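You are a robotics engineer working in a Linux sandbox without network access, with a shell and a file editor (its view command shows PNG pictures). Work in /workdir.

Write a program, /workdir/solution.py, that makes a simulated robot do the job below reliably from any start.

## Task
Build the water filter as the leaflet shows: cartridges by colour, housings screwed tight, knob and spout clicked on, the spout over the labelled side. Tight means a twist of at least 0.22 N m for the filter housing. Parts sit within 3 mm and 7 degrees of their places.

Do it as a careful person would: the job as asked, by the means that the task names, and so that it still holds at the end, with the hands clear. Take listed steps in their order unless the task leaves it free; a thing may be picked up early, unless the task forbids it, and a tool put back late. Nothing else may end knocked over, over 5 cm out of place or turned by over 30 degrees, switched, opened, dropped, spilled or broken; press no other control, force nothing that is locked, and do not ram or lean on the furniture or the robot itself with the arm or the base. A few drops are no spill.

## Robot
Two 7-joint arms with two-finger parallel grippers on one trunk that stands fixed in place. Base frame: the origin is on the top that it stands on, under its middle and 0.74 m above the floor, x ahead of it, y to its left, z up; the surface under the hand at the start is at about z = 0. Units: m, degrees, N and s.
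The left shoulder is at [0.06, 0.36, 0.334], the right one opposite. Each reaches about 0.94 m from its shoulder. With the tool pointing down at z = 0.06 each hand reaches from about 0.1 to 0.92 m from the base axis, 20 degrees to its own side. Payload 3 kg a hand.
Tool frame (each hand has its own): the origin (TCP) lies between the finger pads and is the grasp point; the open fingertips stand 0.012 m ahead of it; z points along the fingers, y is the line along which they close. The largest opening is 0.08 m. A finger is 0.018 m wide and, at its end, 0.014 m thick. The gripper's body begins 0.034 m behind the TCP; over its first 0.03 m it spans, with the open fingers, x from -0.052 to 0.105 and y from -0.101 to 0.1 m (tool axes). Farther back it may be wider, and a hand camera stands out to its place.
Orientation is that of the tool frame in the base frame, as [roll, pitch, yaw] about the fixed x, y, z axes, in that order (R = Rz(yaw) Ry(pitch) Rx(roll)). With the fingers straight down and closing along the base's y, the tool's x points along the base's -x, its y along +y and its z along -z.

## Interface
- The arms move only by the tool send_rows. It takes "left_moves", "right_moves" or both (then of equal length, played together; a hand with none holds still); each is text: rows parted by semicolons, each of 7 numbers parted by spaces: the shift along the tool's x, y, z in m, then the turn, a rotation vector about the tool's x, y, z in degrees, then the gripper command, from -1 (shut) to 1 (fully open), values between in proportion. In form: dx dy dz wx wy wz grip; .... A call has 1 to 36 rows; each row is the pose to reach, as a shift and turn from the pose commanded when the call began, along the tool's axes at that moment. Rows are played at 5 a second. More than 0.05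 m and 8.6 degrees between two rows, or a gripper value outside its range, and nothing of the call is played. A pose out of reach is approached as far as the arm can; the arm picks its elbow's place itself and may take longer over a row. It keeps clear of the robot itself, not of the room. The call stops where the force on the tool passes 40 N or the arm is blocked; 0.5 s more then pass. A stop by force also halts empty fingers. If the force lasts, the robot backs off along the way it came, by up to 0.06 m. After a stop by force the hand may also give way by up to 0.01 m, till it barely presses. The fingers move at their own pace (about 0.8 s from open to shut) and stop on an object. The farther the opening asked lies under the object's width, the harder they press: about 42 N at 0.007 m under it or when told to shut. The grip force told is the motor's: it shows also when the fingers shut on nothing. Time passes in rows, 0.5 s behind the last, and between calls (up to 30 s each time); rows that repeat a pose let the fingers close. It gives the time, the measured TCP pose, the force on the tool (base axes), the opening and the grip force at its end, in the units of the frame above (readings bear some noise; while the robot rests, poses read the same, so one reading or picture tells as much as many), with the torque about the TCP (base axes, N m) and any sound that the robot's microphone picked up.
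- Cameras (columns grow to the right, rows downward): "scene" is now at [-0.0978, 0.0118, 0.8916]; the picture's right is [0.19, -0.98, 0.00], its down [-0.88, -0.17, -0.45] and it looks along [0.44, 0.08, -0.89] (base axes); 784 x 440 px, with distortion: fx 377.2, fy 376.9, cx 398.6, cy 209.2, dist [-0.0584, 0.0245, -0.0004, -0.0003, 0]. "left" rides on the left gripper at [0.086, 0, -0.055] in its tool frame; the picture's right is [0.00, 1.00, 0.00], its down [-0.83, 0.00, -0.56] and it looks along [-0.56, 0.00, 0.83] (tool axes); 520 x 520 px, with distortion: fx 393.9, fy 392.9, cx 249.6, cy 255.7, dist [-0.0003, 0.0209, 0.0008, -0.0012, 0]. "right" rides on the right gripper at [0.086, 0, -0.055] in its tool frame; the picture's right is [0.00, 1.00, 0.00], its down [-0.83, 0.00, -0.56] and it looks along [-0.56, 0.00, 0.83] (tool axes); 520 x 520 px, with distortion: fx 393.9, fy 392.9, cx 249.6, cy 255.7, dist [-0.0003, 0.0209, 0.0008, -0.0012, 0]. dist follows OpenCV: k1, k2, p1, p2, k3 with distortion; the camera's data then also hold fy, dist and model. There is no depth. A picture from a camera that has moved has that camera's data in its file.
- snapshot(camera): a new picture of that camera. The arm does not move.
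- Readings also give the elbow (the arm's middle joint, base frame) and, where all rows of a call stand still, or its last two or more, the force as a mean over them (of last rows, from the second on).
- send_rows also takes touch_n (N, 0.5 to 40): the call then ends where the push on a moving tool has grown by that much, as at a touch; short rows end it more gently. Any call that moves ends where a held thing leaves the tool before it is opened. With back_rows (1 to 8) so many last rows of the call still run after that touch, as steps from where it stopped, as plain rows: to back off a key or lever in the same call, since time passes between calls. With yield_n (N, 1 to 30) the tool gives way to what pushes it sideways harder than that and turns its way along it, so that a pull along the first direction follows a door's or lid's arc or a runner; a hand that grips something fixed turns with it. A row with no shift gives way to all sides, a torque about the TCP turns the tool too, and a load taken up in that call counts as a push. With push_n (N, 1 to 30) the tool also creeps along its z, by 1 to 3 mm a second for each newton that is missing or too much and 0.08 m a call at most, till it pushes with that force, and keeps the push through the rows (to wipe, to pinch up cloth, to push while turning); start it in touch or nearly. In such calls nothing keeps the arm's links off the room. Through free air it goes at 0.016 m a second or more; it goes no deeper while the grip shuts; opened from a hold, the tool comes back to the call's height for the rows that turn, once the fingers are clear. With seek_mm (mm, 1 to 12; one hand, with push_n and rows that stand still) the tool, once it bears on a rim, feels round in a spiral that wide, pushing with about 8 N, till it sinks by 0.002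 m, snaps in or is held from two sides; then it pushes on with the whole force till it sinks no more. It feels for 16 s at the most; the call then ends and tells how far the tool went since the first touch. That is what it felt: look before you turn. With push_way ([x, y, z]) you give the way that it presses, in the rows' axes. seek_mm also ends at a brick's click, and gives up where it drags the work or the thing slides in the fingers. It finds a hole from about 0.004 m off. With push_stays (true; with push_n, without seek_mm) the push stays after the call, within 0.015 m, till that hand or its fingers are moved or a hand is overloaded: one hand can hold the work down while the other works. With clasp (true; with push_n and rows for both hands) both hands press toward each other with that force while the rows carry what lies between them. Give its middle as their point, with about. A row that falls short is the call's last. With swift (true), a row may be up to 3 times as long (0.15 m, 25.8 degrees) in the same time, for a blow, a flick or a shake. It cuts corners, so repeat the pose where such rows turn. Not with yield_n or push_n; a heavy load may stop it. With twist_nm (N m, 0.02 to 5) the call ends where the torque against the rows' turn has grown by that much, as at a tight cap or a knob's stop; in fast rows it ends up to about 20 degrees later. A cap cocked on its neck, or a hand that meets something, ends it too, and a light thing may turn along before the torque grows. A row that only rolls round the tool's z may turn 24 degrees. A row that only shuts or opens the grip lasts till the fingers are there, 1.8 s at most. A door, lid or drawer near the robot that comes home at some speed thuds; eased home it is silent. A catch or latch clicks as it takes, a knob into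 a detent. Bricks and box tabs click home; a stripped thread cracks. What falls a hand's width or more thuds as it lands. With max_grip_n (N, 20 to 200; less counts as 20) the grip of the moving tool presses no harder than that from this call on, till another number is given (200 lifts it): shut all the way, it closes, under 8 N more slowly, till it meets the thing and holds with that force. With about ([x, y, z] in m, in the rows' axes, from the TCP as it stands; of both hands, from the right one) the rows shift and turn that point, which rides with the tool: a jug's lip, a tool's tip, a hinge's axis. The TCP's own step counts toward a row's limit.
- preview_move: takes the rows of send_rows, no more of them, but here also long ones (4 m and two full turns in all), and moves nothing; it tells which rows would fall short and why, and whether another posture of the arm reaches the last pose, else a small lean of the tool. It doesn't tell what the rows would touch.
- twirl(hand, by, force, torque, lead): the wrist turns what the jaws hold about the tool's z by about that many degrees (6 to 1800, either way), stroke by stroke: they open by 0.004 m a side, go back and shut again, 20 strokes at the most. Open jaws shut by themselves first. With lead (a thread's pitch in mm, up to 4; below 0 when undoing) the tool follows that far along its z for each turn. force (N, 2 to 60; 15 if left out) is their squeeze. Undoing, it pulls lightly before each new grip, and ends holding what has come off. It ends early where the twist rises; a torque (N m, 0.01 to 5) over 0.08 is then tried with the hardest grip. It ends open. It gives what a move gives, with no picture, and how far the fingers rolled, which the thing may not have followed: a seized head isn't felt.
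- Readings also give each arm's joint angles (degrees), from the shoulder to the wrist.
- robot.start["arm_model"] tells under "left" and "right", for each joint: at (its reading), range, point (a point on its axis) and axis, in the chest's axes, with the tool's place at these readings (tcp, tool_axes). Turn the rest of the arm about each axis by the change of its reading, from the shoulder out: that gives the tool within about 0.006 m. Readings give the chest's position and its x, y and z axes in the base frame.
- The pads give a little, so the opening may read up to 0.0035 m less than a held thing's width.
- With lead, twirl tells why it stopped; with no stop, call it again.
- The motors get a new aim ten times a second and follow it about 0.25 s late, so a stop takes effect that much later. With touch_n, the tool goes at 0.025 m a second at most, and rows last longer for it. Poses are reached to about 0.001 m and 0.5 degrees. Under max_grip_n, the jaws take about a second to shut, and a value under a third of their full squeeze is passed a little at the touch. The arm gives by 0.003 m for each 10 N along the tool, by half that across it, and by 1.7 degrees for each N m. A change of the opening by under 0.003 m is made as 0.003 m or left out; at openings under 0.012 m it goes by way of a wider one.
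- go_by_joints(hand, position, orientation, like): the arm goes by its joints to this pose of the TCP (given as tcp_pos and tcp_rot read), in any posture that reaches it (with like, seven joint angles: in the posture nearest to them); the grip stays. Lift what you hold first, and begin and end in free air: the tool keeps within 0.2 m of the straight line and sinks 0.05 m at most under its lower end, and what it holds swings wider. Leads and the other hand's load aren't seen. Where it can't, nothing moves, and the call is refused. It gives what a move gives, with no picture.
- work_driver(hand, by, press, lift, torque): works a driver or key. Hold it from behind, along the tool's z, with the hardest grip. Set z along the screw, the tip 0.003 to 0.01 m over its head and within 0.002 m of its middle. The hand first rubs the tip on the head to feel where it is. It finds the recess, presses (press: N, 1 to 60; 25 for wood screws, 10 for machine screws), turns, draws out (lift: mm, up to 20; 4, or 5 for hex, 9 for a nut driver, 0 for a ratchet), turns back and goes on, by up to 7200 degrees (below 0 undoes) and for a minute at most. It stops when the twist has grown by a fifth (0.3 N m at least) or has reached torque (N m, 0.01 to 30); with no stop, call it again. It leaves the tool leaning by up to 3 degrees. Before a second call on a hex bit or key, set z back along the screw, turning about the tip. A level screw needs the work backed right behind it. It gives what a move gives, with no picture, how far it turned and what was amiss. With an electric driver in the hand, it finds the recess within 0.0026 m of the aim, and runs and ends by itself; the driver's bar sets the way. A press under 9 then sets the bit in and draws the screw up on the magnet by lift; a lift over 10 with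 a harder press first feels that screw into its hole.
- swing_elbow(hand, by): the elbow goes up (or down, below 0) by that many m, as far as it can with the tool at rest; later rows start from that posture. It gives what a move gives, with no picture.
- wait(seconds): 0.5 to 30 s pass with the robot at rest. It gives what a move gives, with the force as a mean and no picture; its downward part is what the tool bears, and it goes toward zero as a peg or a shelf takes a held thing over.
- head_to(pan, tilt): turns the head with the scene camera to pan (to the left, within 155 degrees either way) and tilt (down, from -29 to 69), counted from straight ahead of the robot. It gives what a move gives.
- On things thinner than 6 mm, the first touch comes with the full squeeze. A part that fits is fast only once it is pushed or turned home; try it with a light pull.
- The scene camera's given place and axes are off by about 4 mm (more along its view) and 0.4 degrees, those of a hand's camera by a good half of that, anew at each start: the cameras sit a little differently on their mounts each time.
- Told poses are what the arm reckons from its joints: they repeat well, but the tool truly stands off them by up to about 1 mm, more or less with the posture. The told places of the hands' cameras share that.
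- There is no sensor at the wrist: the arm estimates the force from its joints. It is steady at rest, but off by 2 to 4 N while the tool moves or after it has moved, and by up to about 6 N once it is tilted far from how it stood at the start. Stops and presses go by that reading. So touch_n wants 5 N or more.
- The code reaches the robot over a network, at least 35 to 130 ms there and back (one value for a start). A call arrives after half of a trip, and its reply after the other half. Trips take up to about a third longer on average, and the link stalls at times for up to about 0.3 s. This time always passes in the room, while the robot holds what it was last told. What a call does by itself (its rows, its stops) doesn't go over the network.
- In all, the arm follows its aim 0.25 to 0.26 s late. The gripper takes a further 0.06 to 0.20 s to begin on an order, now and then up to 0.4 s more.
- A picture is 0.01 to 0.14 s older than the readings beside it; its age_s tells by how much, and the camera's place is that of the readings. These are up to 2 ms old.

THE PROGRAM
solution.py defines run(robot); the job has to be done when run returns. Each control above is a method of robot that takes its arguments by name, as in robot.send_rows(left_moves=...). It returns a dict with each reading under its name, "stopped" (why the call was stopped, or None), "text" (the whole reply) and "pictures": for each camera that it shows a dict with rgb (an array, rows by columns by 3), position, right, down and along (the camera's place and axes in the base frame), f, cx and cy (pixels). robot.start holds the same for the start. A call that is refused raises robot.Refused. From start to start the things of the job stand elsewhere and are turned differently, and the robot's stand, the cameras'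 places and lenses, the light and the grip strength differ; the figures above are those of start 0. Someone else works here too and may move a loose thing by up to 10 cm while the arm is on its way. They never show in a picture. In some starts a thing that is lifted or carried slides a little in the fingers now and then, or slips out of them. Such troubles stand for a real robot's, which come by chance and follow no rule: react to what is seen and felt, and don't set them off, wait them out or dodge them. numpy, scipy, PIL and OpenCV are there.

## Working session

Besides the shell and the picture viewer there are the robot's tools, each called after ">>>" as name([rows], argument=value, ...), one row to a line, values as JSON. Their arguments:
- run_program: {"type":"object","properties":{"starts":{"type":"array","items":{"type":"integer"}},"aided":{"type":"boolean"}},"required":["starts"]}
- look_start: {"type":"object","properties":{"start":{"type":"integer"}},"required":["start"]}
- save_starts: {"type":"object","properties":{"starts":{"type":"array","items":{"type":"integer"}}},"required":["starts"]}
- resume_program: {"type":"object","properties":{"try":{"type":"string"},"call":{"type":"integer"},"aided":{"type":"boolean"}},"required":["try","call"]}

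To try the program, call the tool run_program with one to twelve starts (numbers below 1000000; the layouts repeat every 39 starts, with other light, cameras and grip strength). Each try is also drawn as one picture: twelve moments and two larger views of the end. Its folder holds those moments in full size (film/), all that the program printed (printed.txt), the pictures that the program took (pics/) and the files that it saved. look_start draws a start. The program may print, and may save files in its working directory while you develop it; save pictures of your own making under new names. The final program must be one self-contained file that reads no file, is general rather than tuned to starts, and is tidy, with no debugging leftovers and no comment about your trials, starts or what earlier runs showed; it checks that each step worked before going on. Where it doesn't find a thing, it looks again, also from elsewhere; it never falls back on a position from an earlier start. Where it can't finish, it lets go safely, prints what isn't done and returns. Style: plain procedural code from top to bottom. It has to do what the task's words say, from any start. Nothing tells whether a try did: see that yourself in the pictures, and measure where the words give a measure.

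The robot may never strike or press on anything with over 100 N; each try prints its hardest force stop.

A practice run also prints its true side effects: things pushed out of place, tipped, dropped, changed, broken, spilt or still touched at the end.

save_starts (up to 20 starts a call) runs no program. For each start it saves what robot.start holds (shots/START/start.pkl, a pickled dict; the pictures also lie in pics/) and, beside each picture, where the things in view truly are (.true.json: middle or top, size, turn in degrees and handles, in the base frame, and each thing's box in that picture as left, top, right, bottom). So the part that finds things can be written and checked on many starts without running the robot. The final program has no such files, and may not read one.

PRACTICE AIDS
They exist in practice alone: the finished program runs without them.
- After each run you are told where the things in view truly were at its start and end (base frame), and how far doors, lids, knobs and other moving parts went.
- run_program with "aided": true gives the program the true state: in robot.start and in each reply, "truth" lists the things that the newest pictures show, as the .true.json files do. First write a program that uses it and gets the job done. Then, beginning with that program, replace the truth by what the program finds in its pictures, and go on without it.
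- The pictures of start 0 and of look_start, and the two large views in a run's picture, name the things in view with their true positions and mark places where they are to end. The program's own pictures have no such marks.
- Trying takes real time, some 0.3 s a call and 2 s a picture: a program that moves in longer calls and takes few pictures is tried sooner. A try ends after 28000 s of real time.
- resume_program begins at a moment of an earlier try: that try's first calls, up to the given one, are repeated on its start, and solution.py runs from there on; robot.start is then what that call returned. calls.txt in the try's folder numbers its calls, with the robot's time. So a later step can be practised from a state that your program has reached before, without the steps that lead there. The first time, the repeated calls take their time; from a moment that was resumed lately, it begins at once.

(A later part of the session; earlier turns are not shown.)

```bash
cd /workdir && cat src/p8.py
```

```text
# ---------------------------------------------------------------------------------- handling

THREAD, PITCH = 0.009, 0.003
WIDTHS = {'ring': (0.003, 0.008), 'cartridge': (0.032, 0.04), 'housing': (0.048, 0.06),
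          'knob': (0.022, 0.03), 'spout': (0.006, 0.02)}


def go_to(site):
    hand = site['hand']
    travel(OTHER[hand], site['other'])
    travel(hand, site['above'])
    state['ceiling'][hand] = tool_pose(hand)[Z, 3]


def let_go():
    load, state['load'] = state['load'], None
    set_fingers(load['hand'], load['opening'])


def rise(hand):
    """Go straight up to where the hand came down from; a load that is caught is left behind."""
    load = state['load']
    if tool_pose(hand)[Z, 3] < state['ceiling'][hand] - 0.005:
        if slide(hand, at_height(tool_pose(hand), state['ceiling'][hand]), 0.1):
            if load and load['hand'] == hand:
                let_go()
                lose(load['name'])
            raise Trouble('the hand met something on its way up')
    state['ceiling'][hand] = 0


def come_down(hand, goal, height, tip=np.zeros(3)):
    """Go sideways till over the goal, then straight down to this height over it."""
    reach(hand, at_height(goal, tool_pose(hand)[Z, 3]), tip=tip)
    if tool_pose(hand)[Z, 3] > goal[Z, 3] + height + 0.003:
        reach(hand, shift(z=height) @ goal, 0.08, tip=tip)


def approach(site):
    """Bring the fingers down to a thing, measuring it from above and from close by.

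    Tells whether they got there; they do not if the thing lies otherwise than the site supposes.
    """
    hand, name = site['hand'], site['name']
    thing, shape, views = things[name], SKINS[kind_of(name)], []
    go_to(site)
    for spread in (0.005,) if in_holder(name) else (0.005, 0.002):
        views = views[:name in state['lost']] + [take_picture(hand)]
        if in_holder(name) and thing['on']:
            locate(views, thing['on'], 0.004)
        locate(views, name, spread)
        if length(apply(thing['pose'], shape) - apply(site['pose'], shape)).max() > 0.014 - 1.4 * spread:
            rise(hand)
            return False
        goal = thing['pose'] @ site['grip']
        come_down(hand, goal, 0.05)
    slide(hand, shift(z=0.003) @ goal, 0.025, touch_n=8)
    note('down', hand, goal, name)
    if tool_pose(hand)[Z, 3] > goal[Z, 3] + 0.006:
        lose(name)
        balk(hand, f'the fingers did not get down to the {name}')
    lower_to_touch(hand, goal, 8)
    return True


def shove(site):
    """Push a thing along with the shut fingers, and look where it went."""
    hand, aside = site['hand'], site['aside']
    set_fingers(hand, 0, max_grip_n=20)
    if approach(site):
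        slide(hand, shift(*aside) @ tool_pose(hand), 0.025, touch_n=10)
        note('peek', hand, site['name'])
        slide(hand, shift(*-0.004 * aside / length(aside)) @ tool_pose(hand), 0.025)
        lose(site['name'])
        recover()


def pick(site):
    """Take a thing and lift it."""
    hand, name = site['hand'], site['name']
    thing, kind = things[name], kind_of(name)
    set_fingers(hand, OPENING[kind])
    if not approach(site):
        return
    set_fingers(hand, 0, max_grip_n=20 if kind == 'ring' else 200)
    gap = reading(hand, 'finger_gap')
    note('grip', hand, name)
    if not WIDTHS[kind][0] < gap < WIDTHS[kind][1]:
        set_fingers(hand, OPENING[kind])
        lose(name)
        raise Trouble(f'the fingers missed the {name}')
    state['load'] = {'hand': hand, 'name': name, 'gap': gap, 'hold': site['hold'], 'tries': 0,
                     'opening': 0.012 if kind == 'ring' else OPENING[kind]}
    thing['on'] = None
    if in_holder(name):
        plug = thing['pose'] @ shift(z=0.01)
        upright = plug @ turn(Y, -SPOUT_LEAN - 0.5) @ inverse(plug) @ tool_pose(hand)
        slide(hand, upright, 0.015)
        slide(hand, shift(z=0.03) @ upright, 0.03)
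    elif site['aside'].any():
        slide(hand, shift(*site['aside'][:2], 0.006) @ tool_pose(hand), 0.04)
    rise(hand)


def measure_load(view):
    """See how the thing sits in the fingers; tell whether it was made out."""
    load = state['load']
    name, tool = load['name'], tool_pose(load['hand'])
    kind = kind_of(name)
    pose, pivot, hiding = tool @ load['hold'], tool @ shift(z=0.005), solids_of(all_but(name))
    if kind == 'spout' and not from_top(load['hold']):
        return True
    if kind == 'spout':
        fits = [fit([view], 'collar', pivot @ turn(Y, angle) @ inverse(pivot) @ pose, pivot,
                    [0, 0.0005, 0, 0.5, 0.7, 0], hiding) for angle in (0, *np.arange(-19, 20, 2))]
    else:
        fits = [fit([view], kind, pose, pivot, [0.002 * more, 0.0005, 0.002 * more,
                                                4 if kind == 'ring' else 0.5, 2 * more, 0.5], hiding)
                for more in (1, 3)]
    pose, _, share = max(fits, key=lambda found: found[2] + 0.08 * (found is fits[0]))
    note('hold', name, pose, share, fits)
    if share > 0.33:
        load['hold'], things[name]['pose'] = inverse(tool) @ pose, pose
    return share > 0.33


def tool_goal(site, pose):
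    """Where the tool has to go to give the load this pose, as it now sits in the fingers."""
    return pose @ site['grip'] @ site['hold'] @ inverse(state['load']['hold'])


def bring(site, place):
    """Carry the load over its place on the base, measuring both; gives the tool's goal."""
    hand, load = site['hand'], state['load']
    go_to(site)
    for spread in (0.005, 0.002):
        view = take_picture(hand)
        if not measure_load(view):
            raise Trouble(f'the {load["name"]} has turned in the fingers')
        locate([view], 'base', spread)
        goal = tool_goal(site, things['base']['pose'] @ place)
        come_down(hand, goal, 0.032, load['hold'][:3, 3])
    return goal


def press(hand, force, rows, **options):
    play(hand, [np.zeros(6)] * rows, push_n=force, push_way=(-tool_pose(hand)[Z, :3]).tolist(), **options)


def settle(hand, goal):
    """Lower the load into its seat, feeling round for it if it lands on a rim."""
    for width in (0, 3, 6):
        if width:
            press(hand, 8, 4, seek_mm=width)
            note('seek', hand, 0)
            goal = at_height(tool_pose(hand), goal[Z, 3])
        if width or not slide(hand, shift(z=0.004) @ goal, 0.02, touch_n=7):
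            slide(hand, shift(z=-0.008) @ goal, 0.01, touch_n=7)
        high = tool_pose(hand)[Z, 3] - goal[Z, 3]
        note('touch', hand, high)
        if high < 0.004:
            break
    if not -0.0065 < high < 0.004:
        raise Trouble(f'the {state["load"]["name"]} does not go into its seat')


def put_down(site):
    """Set the load down on the table, or the spout into a holder, to take it in another way."""
    hand, name, holder = site['hand'], site['name'], site.get('holder')
    go_to(site)
    measured = measure_load(take_picture(hand))
    goal = tool_goal(site, site['pose'])
    come_down(hand, goal, 0.015 if measured and not holder else 0.03, state['load']['hold'][:3, 3])
    if holder:
        settle(hand, goal)
    else:
        lower_to_touch(hand, shift(z=-0.006) @ goal, 5)
    note('peek', hand, name)
    let_go()
    things[name].update(pose=site['pose'] @ turn(Y, SPOUT_LEAN * bool(holder)),
                        on='board' if holder == 'board' else None)
    state['lost'].pop(name, None)
    rise(hand)
    note('peek', hand, name)
    if not measured or tilt_of(site['pose']) > 5:
        lose(name)
        survey()


def pass_over(site):
    """Let the other hand take the spout by its top."""
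    giver, taker, load = site['hand'], OTHER[site['hand']], state['load']
    go_to(site)
    set_fingers(taker, WIDE)
    travel(taker, site['taking'])
    before, tool = tool_pose(taker), tool_pose(giver)
    fits = [fit([take_picture(taker)], 'spout', tool @ load['hold'], tool, [0.002, 0.0005, 0.001, 3, 4, 0.5], [])]
    pose, _, share = fits[0]
    note('hold', 'spout', pose, share, fits * 2)
    if share > 0.33:
        load['hold'] = inverse(tool) @ pose
    goal = tool @ load['hold'] @ inverse(site['top'])
    reach(taker, goal @ shift(z=-0.05))
    if not slide(taker, goal, 0.025, touch_n=8):
        set_fingers(taker, 0, max_grip_n=200)
    gap = reading(taker, 'finger_gap')
    note('grip', taker, 'spout')
    if not WIDTHS['spout'][0] < gap < WIDTHS['spout'][1]:
        set_fingers(taker, WIDE)
        slide(taker, before, 0.05)
        raise Trouble('the other hand missed the spout')
    let_go()
    state['load'] = dict(load, hand=taker, gap=gap, hold=site['top'], tries=0)
    check_load(taker)
    slide(giver, tool @ shift(z=-0.07), 0.05)


def click(hand):
    """Push the load home till it snaps."""
    for force in (22, 27, 30, 30):
        press(hand, force, 6)
        note('push', hand, force / 1000)
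        if heard('snap', 'click'):
            return
    slide(hand, shift(z=-0.002) @ tool_pose(hand), 0.005)
    note('push', hand, 0)
    if not heard('snap', 'click'):
        raise Trouble(f'the {state["load"]["name"]} does not click home')


def mark_fitted(name, place):
    things[name].update(pose=things['base']['pose'] @ place, on='base')
    state['lost'].pop(name, None)
    state['load'] = None


def fit_part(site, place):
    """Fit the load at its place on the base."""
    hand, name, load = site['hand'], site['name'], state['load']
    kind = kind_of(name)
    goal = bring(site, place)
    note('over', hand, name, place)
    if kind == 'ring':
        if lower_to_touch(hand, shift(z=0.018) @ goal) > 0.003:
            balk(hand, f'the {name} does not get down to its neck')
    else:
        settle(hand, shift(z={'cartridge': 0, 'housing': THREAD}.get(kind, 0.002)) @ goal)
    if kind in ('knob', 'spout'):
        click(hand)
    mark_fitted(name, place)
    if kind in ('knob', 'spout'):
        press(hand, 2, 5)
    set_fingers(hand, load['opening'])
    rise(hand)
    note('fitted', hand, name, place)


def put_aside(place):
    """Put the load down, upright if that can be done."""
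    load = state['load']
    site = first_site(resting_site(load['hand'], load['name'], load['hold'], place, upright)
                      for upright in ((True, False) if load['tries'] < 5 else (False, True)))
    if site is NO_SITE:
        raise Trouble(f'there is no room to put the {load["name"]} down')
    (pass_over if 'top' in site else put_down)(site)


def take(names, place):
    """Pick one of these things up: with the usual margins, with narrower ones, or after a shove."""
    for daring, plan, act in ((False, picking_site, pick), (True, picking_site, pick),
                              (True, shoving_site, shove)):
        state['daring'] = daring
        site = plan(names, place)
        if site is not NO_SITE:
            return act(site)
    raise Trouble('no hand can take the part' if names else 'the part is not to be seen')


def install(names, place):
    """Get one of these things to a place on the base, by way of the table if need be; tell which."""
    for _ in range(14):
        load = state['load']
        if load:
            load['tries'] += 1
            site = NO_SITE
            if load['tries'] < 3:
                site = fitting_site(load['hand'], load['name'], place, load['hold'])
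            if site is NO_SITE:
                load['tries'] = max(load['tries'], 3)
                put_aside(place)
            else:
                fit_part(site, place)
            continue
        known = [name for name in names if name in things]
        for name in known:
            there = length((things[name]['pose'] - things['base']['pose'] @ place)[:2, 3]) < 0.02
            if there and (things[name]['on'] == 'base' or kind_of(name) == 'ring'):
                mark_fitted(name, place)
                return name
        loose = [name for name in known if things[name]['on'] != 'base']
        take(loose, place)
    raise Trouble('the part could not be brought to its place')


def high_side(view, name):
    """The direction in which a ring rides up on its neck, or None if it lies flat in its seat."""
    seat, hiding = things[name]['pose'], solids_of(all_but(name))
    flat = fit([view], 'ring', seat, seat, [0.001, 0.001, 0, 0, 0, 0], hiding)[2]
    fits = [fit([view], 'ring', shift(z=0.015) @ seat, seat, [0.004, 0.004, 0, 0, 0, 0], hiding)]
    for way, off in itertools.product(range(0, 360, 45), (0.001, 0.01)):
        low_side = seat @ turn(Z, way) @ shift(-0.026 - off)
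        fits.append(fit([view], 'ring', low_side @ turn(Y, -17) @ shift(0.026), low_side,
                        [0.002, 0.001, 0, 2.5, 3, 0], hiding))
    pose, _, share = max(fits, key=lambda found: found[2])
    note('seat', name, pose, share, flat)
    if max(flat, share) < 0.5:
        lose(name)
        raise Trouble(f'the {name} is not on its neck')
    if flat < min(share, 0.8):
        wall = apply(inverse(seat) @ pose, circles((0.026, 0)))
        high = wall[np.argmin(length(wall[:, :2]) - 0.3 * wall[:, Z])]
        return np.degrees(np.arctan2(high[Y], high[X]))


def seat_ring(name):
    """See that a ring lies flat round its neck; if not, centre it and press its high side down."""
    over = shift(z=FINGERTIP + 0.005) @ turn(X, 180)
    site = cheapest(best_site(hand, name, things[name]['pose'], over, on_base=True) for hand in HANDS)
    for _ in range(5):
        if site is NO_SITE:
            break
        go_to(site)
        view = take_picture(site['hand'])
        locate([view], 'base', 0.002)
        way = high_side(view, name)
        if way is None:
            return
        across = things[name]['pose'] @ turn(Z, way)
        site = cheapest(best_site(hand, name, across, over, turns=np.array([75, 90, 105, 255, 270, 285]),
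                                  on_base=True) for hand in HANDS)
        if site is not NO_SITE:
            smooth_ring(site)
    raise Trouble(f'the {name} does not lie in its seat')


def smooth_ring(site):
    """Close the fingers round a ring, then run one of them down the neck on its high side."""
    hand, name = site['hand'], site['name']
    before = things[name]['pose']
    set_fingers(hand, 0.08)
    go_to(site)
    locate([take_picture(hand)], 'base', 0.002)
    across = things[name]['pose'] @ inverse(before) @ site['pose']
    come_down(hand, across @ site['grip'], 0.03)
    lower_to_touch(hand, across @ shift(z=-0.0035) @ site['grip'])
    note('push', hand, 0)
    set_fingers(hand, 0.055, max_grip_n=20)
    note('push', hand, 0)
    set_fingers(hand, 0.062)
    for inward, height in ((0, 0.022), (0.01, 0.022), (0.009, 0.012), (0.006, 0.012)):
        slide(hand, across @ shift(-inward, 0, height) @ site['grip'], 0.03)
        note('push', hand, height)
    lower_to_touch(hand, across @ shift(-0.006) @ site['grip'], 10)
    note('push', hand, 0)
    rise(hand)


def twist(hand, axis, degrees, step, lead=0.0, **options):
    """Turn the tool about an upright axis, clockwise from above; tell how far it went."""
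    start = tool_pose(hand)
    up, point = start[Z, :3], (inverse(start) @ axis)[:3, 3]
    angles = np.linspace(0, degrees, int(np.ceil(abs(degrees) / step)) + 1)[1:37]
    point = point - up * (point @ up)
    motions = [np.r_[-up * lead * angle / 360, -up * angle] for angle in angles]
    stopped = play(hand, motions, about=point.tolist(), **options)
    done = -as_motion(tool_pose(hand) @ inverse(start))[5]
    return (done + 40 * np.sign(degrees)) % (360 * np.sign(degrees)) - 40 * np.sign(degrees), stopped


def screw(name):
    """Screw a housing down until it is tight."""
    site = screwing_site(name)
    if site['cost'] == np.inf:
        raise Trouble(f'no hand can turn the {name}')
    hand, housing = site['hand'], things[name]
    set_fingers(hand, OPENING['housing'])
    go_to(site)
    locate([take_picture(hand)], 'base', 0.004)
    housing.setdefault('turned', 0)
    step = 24 if site['hold'][Z, Z] < -0.99 else 8
    span = min(site['back'] + site['ahead'], 315, 36 * step)

    def grip_pose():
        return shift(z=max(THREAD - PITCH * housing['turned'] / 360, 0)) @ housing['pose'] @ site['grip']

    come_down(hand, grip_pose(), 0.03)
    if slide(hand, grip_pose(), 0.025, touch_n=8):
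        balk(hand, f'the fingers did not get down to the {name}')
    back = min(site['back'], span)
    first = housing['pose'] @ turn(Z, back) @ site['grip']
    for _ in range(25):
        twist(hand, housing['pose'], -back, step)
        reach(hand, at_height(first, grip_pose()[Z, 3]), within=0.001)
        set_fingers(hand, 0, max_grip_n=25)
        if not WIDTHS['housing'][0] < reading(hand, 'finger_gap') < WIDTHS['housing'][1]:
            set_fingers(hand, OPENING['housing'])
            lose(name)
            raise Trouble(f'the {name} is not on its neck')
        back, stopped = 0, None
        while back < span - 10 and not stopped:
            fast = 360 * THREAD / PITCH - 45 - housing['turned']
            done, stopped = twist(hand, housing['pose'], min(span - back, fast if fast > 10 else 72),
                                  step if fast > 10 else 2, PITCH, twist_nm=0.7 if fast > 10 else 0.4)
            back, housing['turned'] = back + done, housing['turned'] + done
            note('twist', hand, name, done, stopped)
        tight = stopped and housing['turned'] > 1000
        if tight:
            twist(hand, housing['pose'], 3, 1)
            note('twist', hand, name, 0, 'more')
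        set_fingers(hand, OPENING['housing'])
        if tight:
            return rise(hand)
    raise Trouble(f'the {name} does not get tight')


def aim_spout():
    """See that the fitted spout points over the labelled side; swivel it there if it does not."""
    for _ in range(4):
        site = cheapest(best_site(hand, 'spout', things['spout']['pose'], top, on_base=True)
                        for hand in HANDS for top in HOLDS['spout'][:2])
        if site is NO_SITE:
            break
        hand = site['hand']
        set_fingers(hand, OPENING['spout'])
        go_to(site)
        view = take_picture(hand)
        locate([view], 'base', 0.002)
        seat = things['spout']['pose']
        pose, _, share = fit([view], 'spout', seat, seat, [0.0003, 0.0003, 0, 0, 0, 7],
                             solids_of(all_but('spout')))
        note('fit', 'spout', [(pose, 0, share)])
        if share < 0.25:
            balk(hand, 'the spout cannot be made out in its socket')
        off = as_motion(inverse(seat) @ pose)[5]
        if abs(off) < 3:
            return
        grip = seat @ turn(Z, off) @ site['grip']
        come_down(hand, grip, 0.05)
        if lower_to_touch(hand, grip, 8) > 0.006:
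            balk(hand, 'the fingers did not get down to the spout')
        set_fingers(hand, 0, max_grip_n=200)
        done = twist(hand, seat, off, 2, twist_nm=0.5)
        note('push', hand, done[0] / 1000)
        set_fingers(hand, OPENING['spout'])
        rise(hand)
    raise Trouble('the spout does not point over the labelled side')


# ---------------------------------------------------------------------------------- the job

def recover():
    for hand in HANDS:
        if state['grip'][hand] == -1 and not (state['load'] and state['load']['hand'] == hand):
            set_fingers(hand, min(reading(hand, 'finger_gap') + 0.014, 0.08))
        rise(hand)
    survey()


def persist(step, *arguments):
    """Try a step until it works, looking afresh after each trouble; tell whether it did."""
    for attempt in range(7):
        state['whim'], state['daring'] = 0.15 * min(attempt, 3), attempt > 2
        try:
            if attempt:
                recover()
            step(*arguments)
            return True
        except (Trouble, state['robot'].Refused) as trouble:
            print(f'Trouble: {trouble}')
    return False


def prepare():
    for hand in HANDS:
        if tool_pose(hand)[Z, 3] < 0.42:
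            slide(hand, at_height(tool_pose(hand), 0.43))
    call('head_to', pan=0, tilt=63)
    survey()
    state['colours'] = read_labels([view for hand in HANDS for view in calibrate(hand)])
    note('colours', state['colours'])
    survey()
    state['begun'] = True


def do_ring(neck):
    seat_ring(install(['ring 1', 'ring 2', 'ring 3'], shift(NECKS[neck], 0, 0.037)))


def do_cartridge():
    """Fit one more cartridge, after a new look at the bare rings if something has fallen."""
    necks = {f'{colour} cartridge': neck for neck, colour in enumerate(state['colours'])}
    places = {name: shift(NECKS[neck], 0, 0.037) for name, neck in necks.items()
              if name not in riders('base')}
    if state['shaken'] and (not state['load'] or state['load']['name'] not in places):
        for name in places:
            do_ring(necks[name])
        state['shaken'] = False
    if state['load']:
        install([state['load']['name']], places[state['load']['name']])
    elif places:
        within_reach = (name for name in places
                        if name in things and picking_site([name], places[name]) is not NO_SITE)
        name = next(within_reach, list(places)[0])
        install([name], places[name])


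def do_housing(neck):
    screw(install(['housing 1', 'housing 2', 'housing 3'], shift(NECKS[neck], 0, 0.042)))


def do_spout():
    install(['spout'], shift(SOCKET, 0, 0.042) @ turn(Z, -90))
    aim_spout()


def withdraw():
    if state['load']:
        put_aside(None)
    for hand in sorted(HANDS, key=lambda hand: tool_pose(hand)[Z, 3]):
        travel(hand, PARKED)


STEPS = [('find the parts', prepare),
         *[(f'ring {neck + 1}', do_ring, neck) for neck in range(3)],
         *[(f'cartridge {count + 1}', do_cartridge) for count in range(3)],
         *[(f'tight housing {neck + 1}', do_housing, neck) for neck in range(3)],
         ('knob', install, ['knob'], shift(STEM, 0, 0.045)),
         ('spout', do_spout)]


def run(robot):
    things.clear()
    state.update(
        robot=robot,
        reply=robot.start,                      # the latest readings
        grip=dict.fromkeys(HANDS, 1.0),         # each hand's gripper command
        ceiling=dict.fromkeys(HANDS, 0),        # the height from which each hand came down
        load=None,                              # what is held, by which hand and how
        balked=[],                              # the hands and tool poses at which moves failed
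        lost={},                                # the last places of parts that fell or were moved
        wood={},                                # the table's colour in each camera
        mount={},                               # the correction of each hand camera's place
        table=(1, -1, 1),                       # the table's far, right and left edges
        begun=False,                            # whether the first look round is over
        shaken=False,                           # whether something fell since the rings were checked
        whim=0,                                 # how far a repeated attempt strays from the best plan
        daring=False,                           # whether to plan with narrower margins
        random=np.random.default_rng(0))
    steps = list(STEPS)
    while steps and persist(*steps[0][1:]):
        steps.pop(0)
    persist(withdraw)
    print('Not done: ' + ', '.join(step[0] for step in steps) if steps else 'The filter is built.')
```

```bash
cd /workdir && cat src/p1.py src/p2.py src/p3.py
```

```text
"""Build the water filter in the leaflet's order: rings, cartridges, housings, knob, spout.

Things are found by their colours in overhead pictures and measured by fitting their outlines to
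close pictures. Every move is checked against a model of the table, the things and the robot.
Poses are 4 x 4 matrices in the base frame; lengths are in metres and angles in degrees.
"""
import itertools
import time

import cv2
import numpy as np
from scipy.sparse.csgraph import dijkstra
from scipy.spatial.transform import Rotation

state = {}
things = {}


class Trouble(Exception):
    """A step did not go as planned."""


# ---------------------------------------------------------------------------------- geometry

X, Y, Z = 0, 1, 2
inverse = np.linalg.inv


def length(vectors):
    return np.sqrt(np.einsum('...i,...i', vectors, vectors))


def ramp(value, low, high):
    return np.clip((value - low) / (high - low), 0, 1)


def shift(x=0.0, y=0.0, z=0.0):
    offset = np.stack(np.broadcast_arrays(x, y, z), -1)
    pose = np.zeros(offset.shape[:-1] + (4, 4)) + np.eye(4)
    pose[..., :3, 3] = offset
    return pose


def turn(axis, degrees):
    angle = np.radians(degrees)
    i, j = (axis + 1) % 3, (axis + 2) % 3
    pose = np.zeros(np.shape(angle) + (4, 4)) + np.eye(4)
    pose[..., i, i] = pose[..., j, j] = np.cos(angle)
    pose[..., j, i] = np.sin(angle)
    pose[..., i, j] = -np.sin(angle)
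    return pose


def as_pose(motion):
    """The pose of six numbers: a shift and a rotation vector."""
    pose = shift(*motion[:3])
    pose[:3, :3] = Rotation.from_rotvec(np.radians(motion[3:])).as_matrix()
    return pose


def as_motion(pose):
    return np.r_[pose[:3, 3], np.degrees(Rotation.from_matrix(pose[:3, :3]).as_rotvec())]


def roll_pitch_yaw(pose):
    yaw = np.arctan2(pose[Y, X], pose[X, X])
    rest = turn(Z, -np.degrees(yaw)) @ pose
    roll, pitch = np.arctan2(-rest[Y, Z], rest[Y, Y]), np.arctan2(-rest[Z, X], rest[X, X])
    return np.degrees([roll, pitch, yaw]).tolist()


def apply(pose, points):
    return points @ np.swapaxes(pose[..., :3, :3], -1, -2) + pose[..., None, :3, 3]


def at_height(pose, z):
    return shift(z=z - pose[Z, 3]) @ pose


def tilt_of(pose):
    return np.degrees(np.arccos(np.clip(pose[Z, Z], -1, 1)))


def grid(xs, ys, zs):
    return np.stack(np.meshgrid(xs, ys, zs, indexing='ij'), -1).reshape(-1, 3).astype(float)


def circles(*rims, x=0.0, y=0.0, count=40):
    """Points on level circles, each given as (radius, height)."""
    angle = np.linspace(0, 2 * np.pi, count, endpoint=False)
    return np.vstack([np.c_[x + r * np.cos(angle), y + r * np.sin(angle), z + 0 * angle]
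                      for r, z in rims])


def block(xs, ys, zs, frame=np.eye(4)):
    """A solid is (pose, half sizes, radius): a block has no radius, a rod no half width."""
    low, high = np.sort([xs, ys, zs], 1).T
    return frame @ shift(*(low + high) / 2), (high - low) / 2, 0.0


def rod(radius, zs, x=0.0, y=0.0, frame=np.eye(4)):
    return frame @ shift(x, y, np.mean(zs)), np.array([0, 0, np.ptp(zs) / 2]), radius


def placed(pose, solids):
    return [(pose @ frame, half, radius) for frame, half, radius in solids]


def skin(solids, gap=0.013):
    """Points on the surfaces of solids."""
    found = []
    for frame, half, radius in solids:
        xs, ys, zs = (np.linspace(-h, h, int(2 * h / gap) + 2) for h in half)
        if radius:
            points = circles(*[(radius, z) for z in zs], count=int(6.3 * radius / gap) + 4)
        else:
            points = grid(xs, ys, zs)
            points = points[np.isclose(abs(points), half).any(1)]
        found.append(apply(frame, points))
    return np.vstack(found)


def corner_distance(a, b):
    """The signed distance from a square corner, given those from its two sides."""
    return np.sqrt(np.maximum(a, 0) ** 2 + np.maximum(b, 0) ** 2) + np.minimum(np.maximum(a, b), 0)


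def distance(points, solids, most=0.12):
    """How far each point is from the nearest solid, up to a limit; below zero inside."""
    flat = points.reshape(-1, 3)
    least = np.full(len(flat), most)
    low, high = flat.min(0) - most, flat.max(0) + most
    frames, halves, radii = map(np.array, zip(*solids))
    extent = np.einsum('nij,nj->ni', abs(frames[:, :3, :3]), halves) + radii[:, None]
    near = ((frames[:, :3, 3] + extent > low) & (frames[:, :3, 3] - extent < high)).all(1)
    for frame, half, radius in zip(frames[near], halves[near], radii[near]):
        x, y, z = abs(frame[:3, :3].T @ (flat - frame[:3, 3]).T) - half[:, None]
        least = np.minimum(least, corner_distance(corner_distance(x, y) - radius, z))
    return least.reshape(points.shape[:-1])


def first_hit(origin, directions, solids, grow):
    """How far rays of unit length run before they enter one of the grown solids."""
    nearest = np.full(len(directions), np.inf)
    for frame, half, radius in solids:
        start, size = origin - frame[:3, 3], half + grow + [radius, radius, 0]
        close = np.flatnonzero(start @ start - (directions @ start) ** 2 < size @ size)
        if not len(close):
            continue
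        start, way = start @ frame[:3, :3], frame[:3, :3].T @ directions[close].T + 1e-12
        middle, extent = -start[:, None] / way, abs(size[:, None] / way)
        enter, leave = (middle - extent).max(0), (middle + extent).min(0)
        if radius:
            square = way[X] ** 2 + way[Y] ** 2
            middle = -(start[:2] @ way[:2]) / square
            inside = middle ** 2 + (size[X] ** 2 - start[:2] @ start[:2]) / square
            extent = np.sqrt(inside.clip(0))
            enter, leave = np.maximum(enter, middle - extent), np.minimum(leave, middle + extent)
        nearest[close] = np.minimum(nearest[close], np.where((enter < leave) & (enter > 0), enter, np.inf))
    return nearest


# ---------------------------------------------------------------------------------- the parts
# A part's frame has its origin in the middle of its underside as it is fitted, z up.

NECKS = (-0.135, -0.05, 0.035)
SOCKET, STEM = 0.105, 0.152
COLOURS = ('beige', 'black', 'blue')
RINGS_ON_BOARD = (-0.110, -0.023, 0.064)
HOLDERS = {'board': shift(0.124, 0.010, 0.0125), 'base': shift(SOCKET, 0, 0.0425)}
SPOUT_LEAN = 3
ARCH = shift(0.035, 0, 0.125)
LEAFLET_FRONT = shift(-0.096, 0, 0.002) @ turn(Y, 28)
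SIZE = {'ring': (0.0285, 0.005), 'cartridge': (0.0185, 0.112), 'housing': (0.0285, 0.13),
        'knob': (0.014, 0.02)}
MIDDLE = {'spout': 0.08, **{kind: height / 2 for kind, (_, height) in SIZE.items()}}

SOLIDS = {
    'base': [block((-0.178, 0.178), (-0.043, 0.043), (0, 0.035)),
             *[rod(0.023, (0.036, 0.053), x) for x in NECKS],
             *[rod(0.006, (0.036, 0.063), x) for x in NECKS],
             rod(0.0105, (0.036, 0.058), SOCKET), rod(0.011, (0.036, 0.044), STEM),
             rod(0.003, (0.044, 0.055), STEM)],
    'board': [block((-0.15, 0.15), (-0.04, 0.04), (0, 0.011)),
              block((-0.142, 0.096), (-0.014, 0.014), (0.011, 0.019)),
              rod(0.0095, (0.012, 0.032), 0.124, 0.010)],
    'leaflet': [block((0, 0.1), (-0.21, 0.21), (0, 0.297), LEAFLET_FRONT)],
    'ring': [rod(0.0275, (0.0005, 0.0045))],
    'cartridge': [rod(0.018, (0, 0.112)), rod(0.0185, (0.107, 0.112))],
    'housing': [rod(0.0285, (0, 0.02)), rod(0.0265, (0.02, 0.113)), rod(0.028, (0.113, 0.126)),
                rod(0.024, (0.126, 0.13))],
    'knob': [rod(0.0135, (0, 0.016)), rod(0.01, (0.016, 0.02))],
    'spout': [rod(0.005, (0, 0.125)), rod(0.009, (0.02, 0.043)), rod(0.005, (0.11, 0.125), 0.07),
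              *[rod(0.005, (-0.007, 0.007), -0.0345, 0, ARCH @ turn(Y, a))
                for a in np.arange(11.25, 180, 22.5)]],
}


def rounded_rectangle(half_x, half_y, radius, z):
    return np.vstack([circles((radius, z), x=x * (half_x - radius), y=y * (half_y - radius), count=12)
                      for x in (-1, 1) for y in (-1, 1)])


# Each set of points stands for the outline of its convex hull.
OUTLINES = {
    'base': [np.vstack([rounded_rectangle(0.18, 0.045, 0.004, z) for z in (0.004, 0.032)]
                       + [rounded_rectangle(0.1777, 0.0426, 0.002, z) for z in (0, 0.036)]),
             *[circles((0.023, 0.036), (0.023, 0.051), (0.022, 0.052), x=x) for x in NECKS],
             *[grid([x - 0.016, x + 0.016], [-0.04, -0.032], [0.0362]) for x in NECKS[1:]],
             circles((0.0106, 0.036), (0.0106, 0.0578), x=SOCKET),
             circles((0.011, 0.036), (0.011, 0.044), x=STEM),
             circles((0.003, 0.044), (0.003, 0.054), (0.002, 0.055), x=STEM)],
    'board': [grid([-0.15, 0.15], [-0.04, 0.04], [0, 0.012])],
    'ring': [circles((0.027, 0), (0.0282, 0.0011), (0.0282, 0.0039), (0.027, 0.005))],
    'cartridge': [circles((0.017, 0), (0.0184, 0.0015), (0.0184, 0.007)),
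                  circles((0.0184, 0.105), (0.0184, 0.1105), (0.017, 0.112)),
                  circles((0.0178, 0.007), (0.0178, 0.105)),
                  *[circles((radius, z)) for radius in (0.0079, 0.017) for z in (0, 0.112)]],
    'housing': [circles((0.0283, 0), (0.0283, 0.02)), circles((0.0266, 0.02), (0.0266, 0.1122)),
                circles((0.0277, 0.1122), (0.0277, 0.1257), (0.0238, 0.13)), circles((0.0238, 0.13))],
    'knob': [circles((0.0137, 0), (0.0137, 0.016), (0.0109, 0.02))],
    'leaflet': [apply(LEAFLET_FRONT, grid(0, [-0.21, 0.21], [0, 0.297]))],
    'collar': [circles((0.009, 0.02), (0.009, 0.043)), circles((0.009, 0.043))],
    # Chrome mirrors the table at its flanks, so that only the core of the spout's tube stands out.
    'spout': [circles((0.0066, 0.02), (0.0066, 0.043)), circles((0.0036, 0.045), (0.0036, 0.125)),
              circles((0.0036, 0.11), (0.0036, 0.125), x=0.07),
              *[apply(ARCH @ turn(Y, np.array([a, a + 22.5])),
                      circles((0.0036, 0), x=-0.035, count=16)).reshape(-1, 3)
                for a in np.arange(0, 180, 22.5)]],
}
SOLIDS['collar'] = SOLIDS['spout']


# ---------------------------------------------------------------------------------- the robot's shape

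HANDS = ('left', 'right')
OTHER = {'left': 'right', 'right': 'left'}
MIRROR = {'left': -1, 'right': 1}
UPPER_ARM, FOREARM, HAND = np.array([[0.0825, 0, 0.316], [-0.0825, 0, 0.384], [-0.088, 0, 0.207]])
JOINT_AXES = (Z, Y, Z, Y, Z, Y, Z)
JOINT_OFFSETS = {3: UPPER_ARM, 4: FOREARM, 6: HAND}
LOWEST = np.array([-164, -99, -164, 35, -164, -33, -209])
HIGHEST = np.array([164, 99, 164, 174, 164, 179, 119])
PARKED = np.array([25., -22, -45, 90, 0, 100, -30])
OVERHEAD = np.array([0., -19, 0, 117, 0, 117, 0])
ASIDE = np.array([[23., 7, 0, 91, 18, 122, 27], [-20, -5, 0, 105, -15, 122, 60]])
FINGERTIP = 0.013
STAND = [rod(0.025, (0, 0.8), frame=turn(Y, -6.8)), rod(0.05, (0, 0.1)),
         *[block((-0.1, 0.12), (y - 0.1, y + 0.1), (0, 0.03)) for y in (-0.36, 0.36)]]

# Balls that cover the right arm: link, centre in the link's frame, radius. The left arm mirrors it.
BALLS = np.array([
    [0, 0, 0, -0.27, 0.085], [0, -0.08, 0, -0.28, 0.08], [1, 0, 0, -0.17, 0.06],
    [1, 0, -0.03, -0.09, 0.06], [1, 0, -0.07, 0, 0.062], [1, 0, 0, 0, 0.06], [2, 0, 0.07, 0, 0.062],
    [2, 0, 0.035, 0.08, 0.06], [2, 0, 0, 0.16, 0.058], [3, 0, 0, 0.23, 0.058],
    [3, 0.045, 0.03, 0.28, 0.058], [3, 0.0825, 0.055, 0.316, 0.056], [4, 0, -0.055, 0, 0.056],
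    [4, -0.045, -0.03, 0.04, 0.058], [4, -0.0825, 0, 0.1, 0.058], [5, 0, 0, -0.22, 0.058],
    [5, 0, 0.04, -0.17, 0.045], [5, 0, 0.07, -0.115, 0.04], [5, 0, 0.08, -0.06, 0.04],
    [5, 0, 0.075, 0, 0.055], [6, 0, 0, 0, 0.055], [6, -0.088, 0, -0.035, 0.05],
    [6, -0.088, 0, 0.02, 0.05], [7, 0, 0, -0.13, 0.047], [7, 0, 0.075, -0.11, 0.03],
    [7, 0, -0.075, -0.11, 0.03], [7, 0, 0.077, -0.06, 0.032], [7, 0, -0.077, -0.06, 0.032],
    [7, 0, 0.035, -0.065, 0.034], [7, 0, -0.035, -0.065, 0.034], [7, -0.03, 0, -0.06, 0.028],
    [7, 0.093, 0, -0.065, 0.028], [7, 0.05, 0, -0.08, 0.018], [7, 0, 0.048, -0.012, 0.026],
    [7, 0, -0.048, -0.012, 0.026], [7, 0, 0, -0.01, 0.026]])
BALL_LINK, BALL_RADIUS = BALLS[:, 0].astype(int), BALLS[:, 4]

GRIPPER_BODY = [block((-0.022, 0.022), (-0.102, 0.102), (-0.034, -0.115)),
                block((-0.052, -0.022), (-0.018, 0.018), (-0.04, -0.08)),
                block((0.07, 0.113), (-0.016, 0.016), (-0.042, -0.088)),
                block((0.022, 0.07), (-0.012, 0.012), (-0.06, -0.095))]


def fingers(opening):
    finger = [block((-0.009, 0.009), (0, 0.015), (-0.009, FINGERTIP)),
              block((-0.0105, 0.0105), (-0.012, 0), (-0.03, 0), shift(0, 0.015, -0.008) @ turn(X, 27))]
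    return placed(shift(y=opening / 2), finger) + placed(turn(Z, 180) @ shift(y=opening / 2), finger)


def links(hand, posture):
    """The frames of an arm's eight links; the last is the tool's."""
    frames = [shift(0.06, -0.36 * MIRROR[hand], 0.334) + np.zeros(np.shape(posture)[:-1] + (4, 4))]
    for joint, axis in enumerate(JOINT_AXES):
        step = turn(axis, posture[..., joint] * (MIRROR[hand] if axis == Z else 1))
        step[..., :3, 3] = JOINT_OFFSETS.get(joint, 0)
        frames.append(frames[-1] @ step)
    return np.stack(frames, -3)


def tool_at(hand, posture):
    return links(hand, posture)[..., -1, :, :]


def arm_balls(hand, posture):
    frames = links(hand, posture)[..., BALL_LINK, :3, :]
    centres = BALLS[:, 1:4] * [1, MIRROR[hand], 1]
    return np.einsum('...nij,nj->...ni', frames[..., :3], centres) + frames[..., 3]


def postures(hand, tool):
    """The postures that reach a tool pose, for the last joint in steps of four degrees."""
    mirror = MIRROR[hand]
    last = np.arange(LOWEST[6] + 3, HIGHEST[6], 4.0)
    wrist = tool @ turn(Z, -mirror * last) @ shift(*-HAND)
    span = wrist[:, :3, 3] - [0.06, -0.36 * mirror, 0.334]
    upper, fore = length(UPPER_ARM), length(FOREARM)
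    cosine = (length(span) ** 2 - upper ** 2 - fore ** 2) / (2 * upper * fore)
    elbow = np.degrees(np.arccos(cosine.clip(-1, 1)) + np.arctan2(UPPER_ARM[X], UPPER_ARM[Z])
                       - np.arctan2(FOREARM[X], FOREARM[Z]))
    in_forearm = turn(Y, -elbow)[:, :3, :3] @ UPPER_ARM + FOREARM
    in_wrist = np.einsum('nji,nj->ni', wrist[:, :3, :3], span)
    sine = -in_wrist[:, Y] / in_forearm[:, X]
    possible = (abs(cosine) < 1) & (abs(sine) < 1)
    angle = np.degrees(np.arcsin(sine.clip(-1, 1)))
    found = []
    for roll, flip in itertools.product((angle, 180 - angle), (1, -1)):
        bend = np.degrees(np.arctan2(in_forearm[:, X] * np.cos(np.radians(roll)), in_forearm[:, Z])
                          - np.arctan2(in_wrist[:, X], in_wrist[:, Z]))
        arm = wrist @ turn(Y, -bend) @ turn(Z, -roll) @ turn(Y, -elbow)
        shoulder = np.degrees([mirror * np.arctan2(flip * arm[:, Y, Z], flip * arm[:, X, Z]),
                               flip * np.arccos(arm[:, Z, Z].clip(-1, 1)),
                               mirror * np.arctan2(flip * arm[:, Z, Y], -flip * arm[:, Z, X])])
        posture = (np.c_[shoulder.T, elbow, mirror * roll, bend, last] - LOWEST) % 360 + LOWEST
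        found.append(posture[possible & (posture < HIGHEST).all(1)])
    return np.vstack(found)


def follow(hand, posture, goal):
    """Where the least joint motion leads on a short way to the goal, and whether it arrives."""
    signs = np.array([MIRROR[hand] if axis == Z else 1 for axis in JOINT_AXES])
    for _ in range(3):
        frames = links(hand, posture)[..., :3, :]
        tool = frames[..., -1, :, :]
        spin = sum(np.cross(tool[..., i], goal[..., :3, i]) for i in range(3)) / 2
        error = np.concatenate([goal[..., :3, 3] - tool[..., 3], 0.3 * spin], -1)
        axes = np.stack([frames[..., i + 1, :, axis] for i, axis in enumerate(JOINT_AXES)], -2)
        axes = axes * signs[:, None]
        levers = tool[..., None, :, 3] - frames[..., 1:, :, 3]
        effect = np.concatenate([np.cross(axes, levers), 0.3 * axes], -1)
        normal = np.swapaxes(effect, -1, -2) @ effect + 1e-5 * np.eye(6)
        posture = posture + np.degrees(effect @ np.linalg.solve(normal, error[..., None]))[..., 0]
    return posture, length(error) < 0.002


# ---------------------------------------------------------------------------------- moving the hands

def call(control, **arguments):
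    state['reply'] = getattr(state['robot'], control)(**arguments)
    return state['reply']


def reading(hand, name):
    return np.array(state['reply'][f'{hand}_{name}'], float)


def joints(hand):
    return reading(hand, 'joint angles')


def tool_pose(hand):
    pose = shift(*reading(hand, 'tcp_pos'))
    pose[:3, :3] = Rotation.from_euler('xyz', reading(hand, 'tcp_rot'), degrees=True).as_matrix()
    return pose


def heard(*sounds):
    lines = [line for line in state['reply']['text'].splitlines() if line.startswith('heard')]
    return any(sound in line for sound in sounds for line in lines)


def lose(name):
    """Forget where a thing is; a part may from now on lie in any way, most likely near its last place."""
    thing = things.pop(name)
    if thing['kind'] in MIDDLE:
        state['lost'][name] = (thing['pose'] @ shift(z=MIDDLE[thing['kind']]))[:2, 3]


def check_load(hand):
    """Notice a thing that has left the fingers, and keep the place of one that has not."""
    load = state['load']
    if load and load['hand'] == hand:
        things[load['name']]['pose'] = tool_pose(hand) @ load['hold']
        if ('left the tool' in (state['reply']['stopped'] or '') or reading(hand, 'grip_force') < 0.5
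                or reading(hand, 'finger_gap') < min(load['gap'] - 0.002, 0.6 * load['gap'])):
            state.update(load=None, shaken=True)
            lose(load['name'])
            raise Trouble(f'the {load["name"]} left the fingers')


def play(hand, motions, **options):
    """Play rows, each a motion from the present pose; tell why they were stopped, if so."""
    rows = ';'.join(' '.join(f'{n:.5f}' for n in (*motion, state['grip'][hand])) for motion in motions)
    stopped = call('send_rows', **{f'{hand}_moves': rows}, **options)['stopped']
    check_load(hand)
    return stopped


def set_fingers(hand, opening, **options):
    state['grip'][hand] = opening / 0.04 - 1
    play(hand, [np.zeros(6)], **options)


def slide(hand, goal, speed=0.16, **options):
    """Move the tool in a straight line; tell why it was stopped, if so."""
    motion = as_motion(inverse(tool_pose(hand)) @ goal)
    count = int(max(length(motion[:3]) * 5 / speed, length(motion[3:]) / 6)) + 1
    parts = np.arange(1, min(count, 36) + 1) / count
    stopped = play(hand, [motion * part for part in parts], **options)
    return slide(hand, goal, speed, **options) if count > 36 and not stopped else stopped


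def balk(hand, reason):
    """Give up on a move, and note the tool's pose as one to keep away from."""
    state['balked'].append((hand, tool_pose(hand)))
    raise Trouble(reason)


def reach(hand, goal, speed=0.16, within=0.002, tip=np.zeros(3)):
    """Move through free air, and correct until the tip, given in the tool's frame, is in place."""
    for _ in range(3):
        if slide(hand, goal, speed):
            balk(hand, 'the hand met something on its way')
        miss = length(apply(tool_pose(hand), tip[None]) - apply(goal, tip[None]))[0]
        if miss < within:
            return
    if miss > 0.003:
        balk(hand, 'the hand fell short of its goal')


def lower_to_touch(hand, goal, force=7, speed=0.02):
    """Move toward the goal until something is felt; tell how far above the goal that was."""
    slide(hand, goal, speed, touch_n=force)
    return tool_pose(hand)[Z, 3] - goal[Z, 3]


def swing(hand, posture):
    """Go straight in joint space, in legs on which the tool keeps near a straight line."""
    start = joints(hand)
    path = tool_at(hand, np.linspace(start, posture, 9))[:, :3, 3]
    stray = length(path - np.linspace(path[0], path[-1], 9)).max()
    if stray < 0.16 and path[:, Z].min() > min(path[0, Z], path[-1, Z]) - 0.035:
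        try:
            reply = call('go_by_joints', hand=hand, position=path[-1].tolist(),
                         orientation=roll_pitch_yaw(tool_at(hand, posture)), like=posture.tolist())
            check_load(hand)
            if reply['stopped'] or length(tool_pose(hand)[:3, 3] - path[-1]) > 0.01:
                raise Trouble('the arm was stopped on its way')
            return
        except state['robot'].Refused:
            if abs(posture - start).max() < 4:
                raise
    swing(hand, (start + posture) / 2)
    swing(hand, posture)
```

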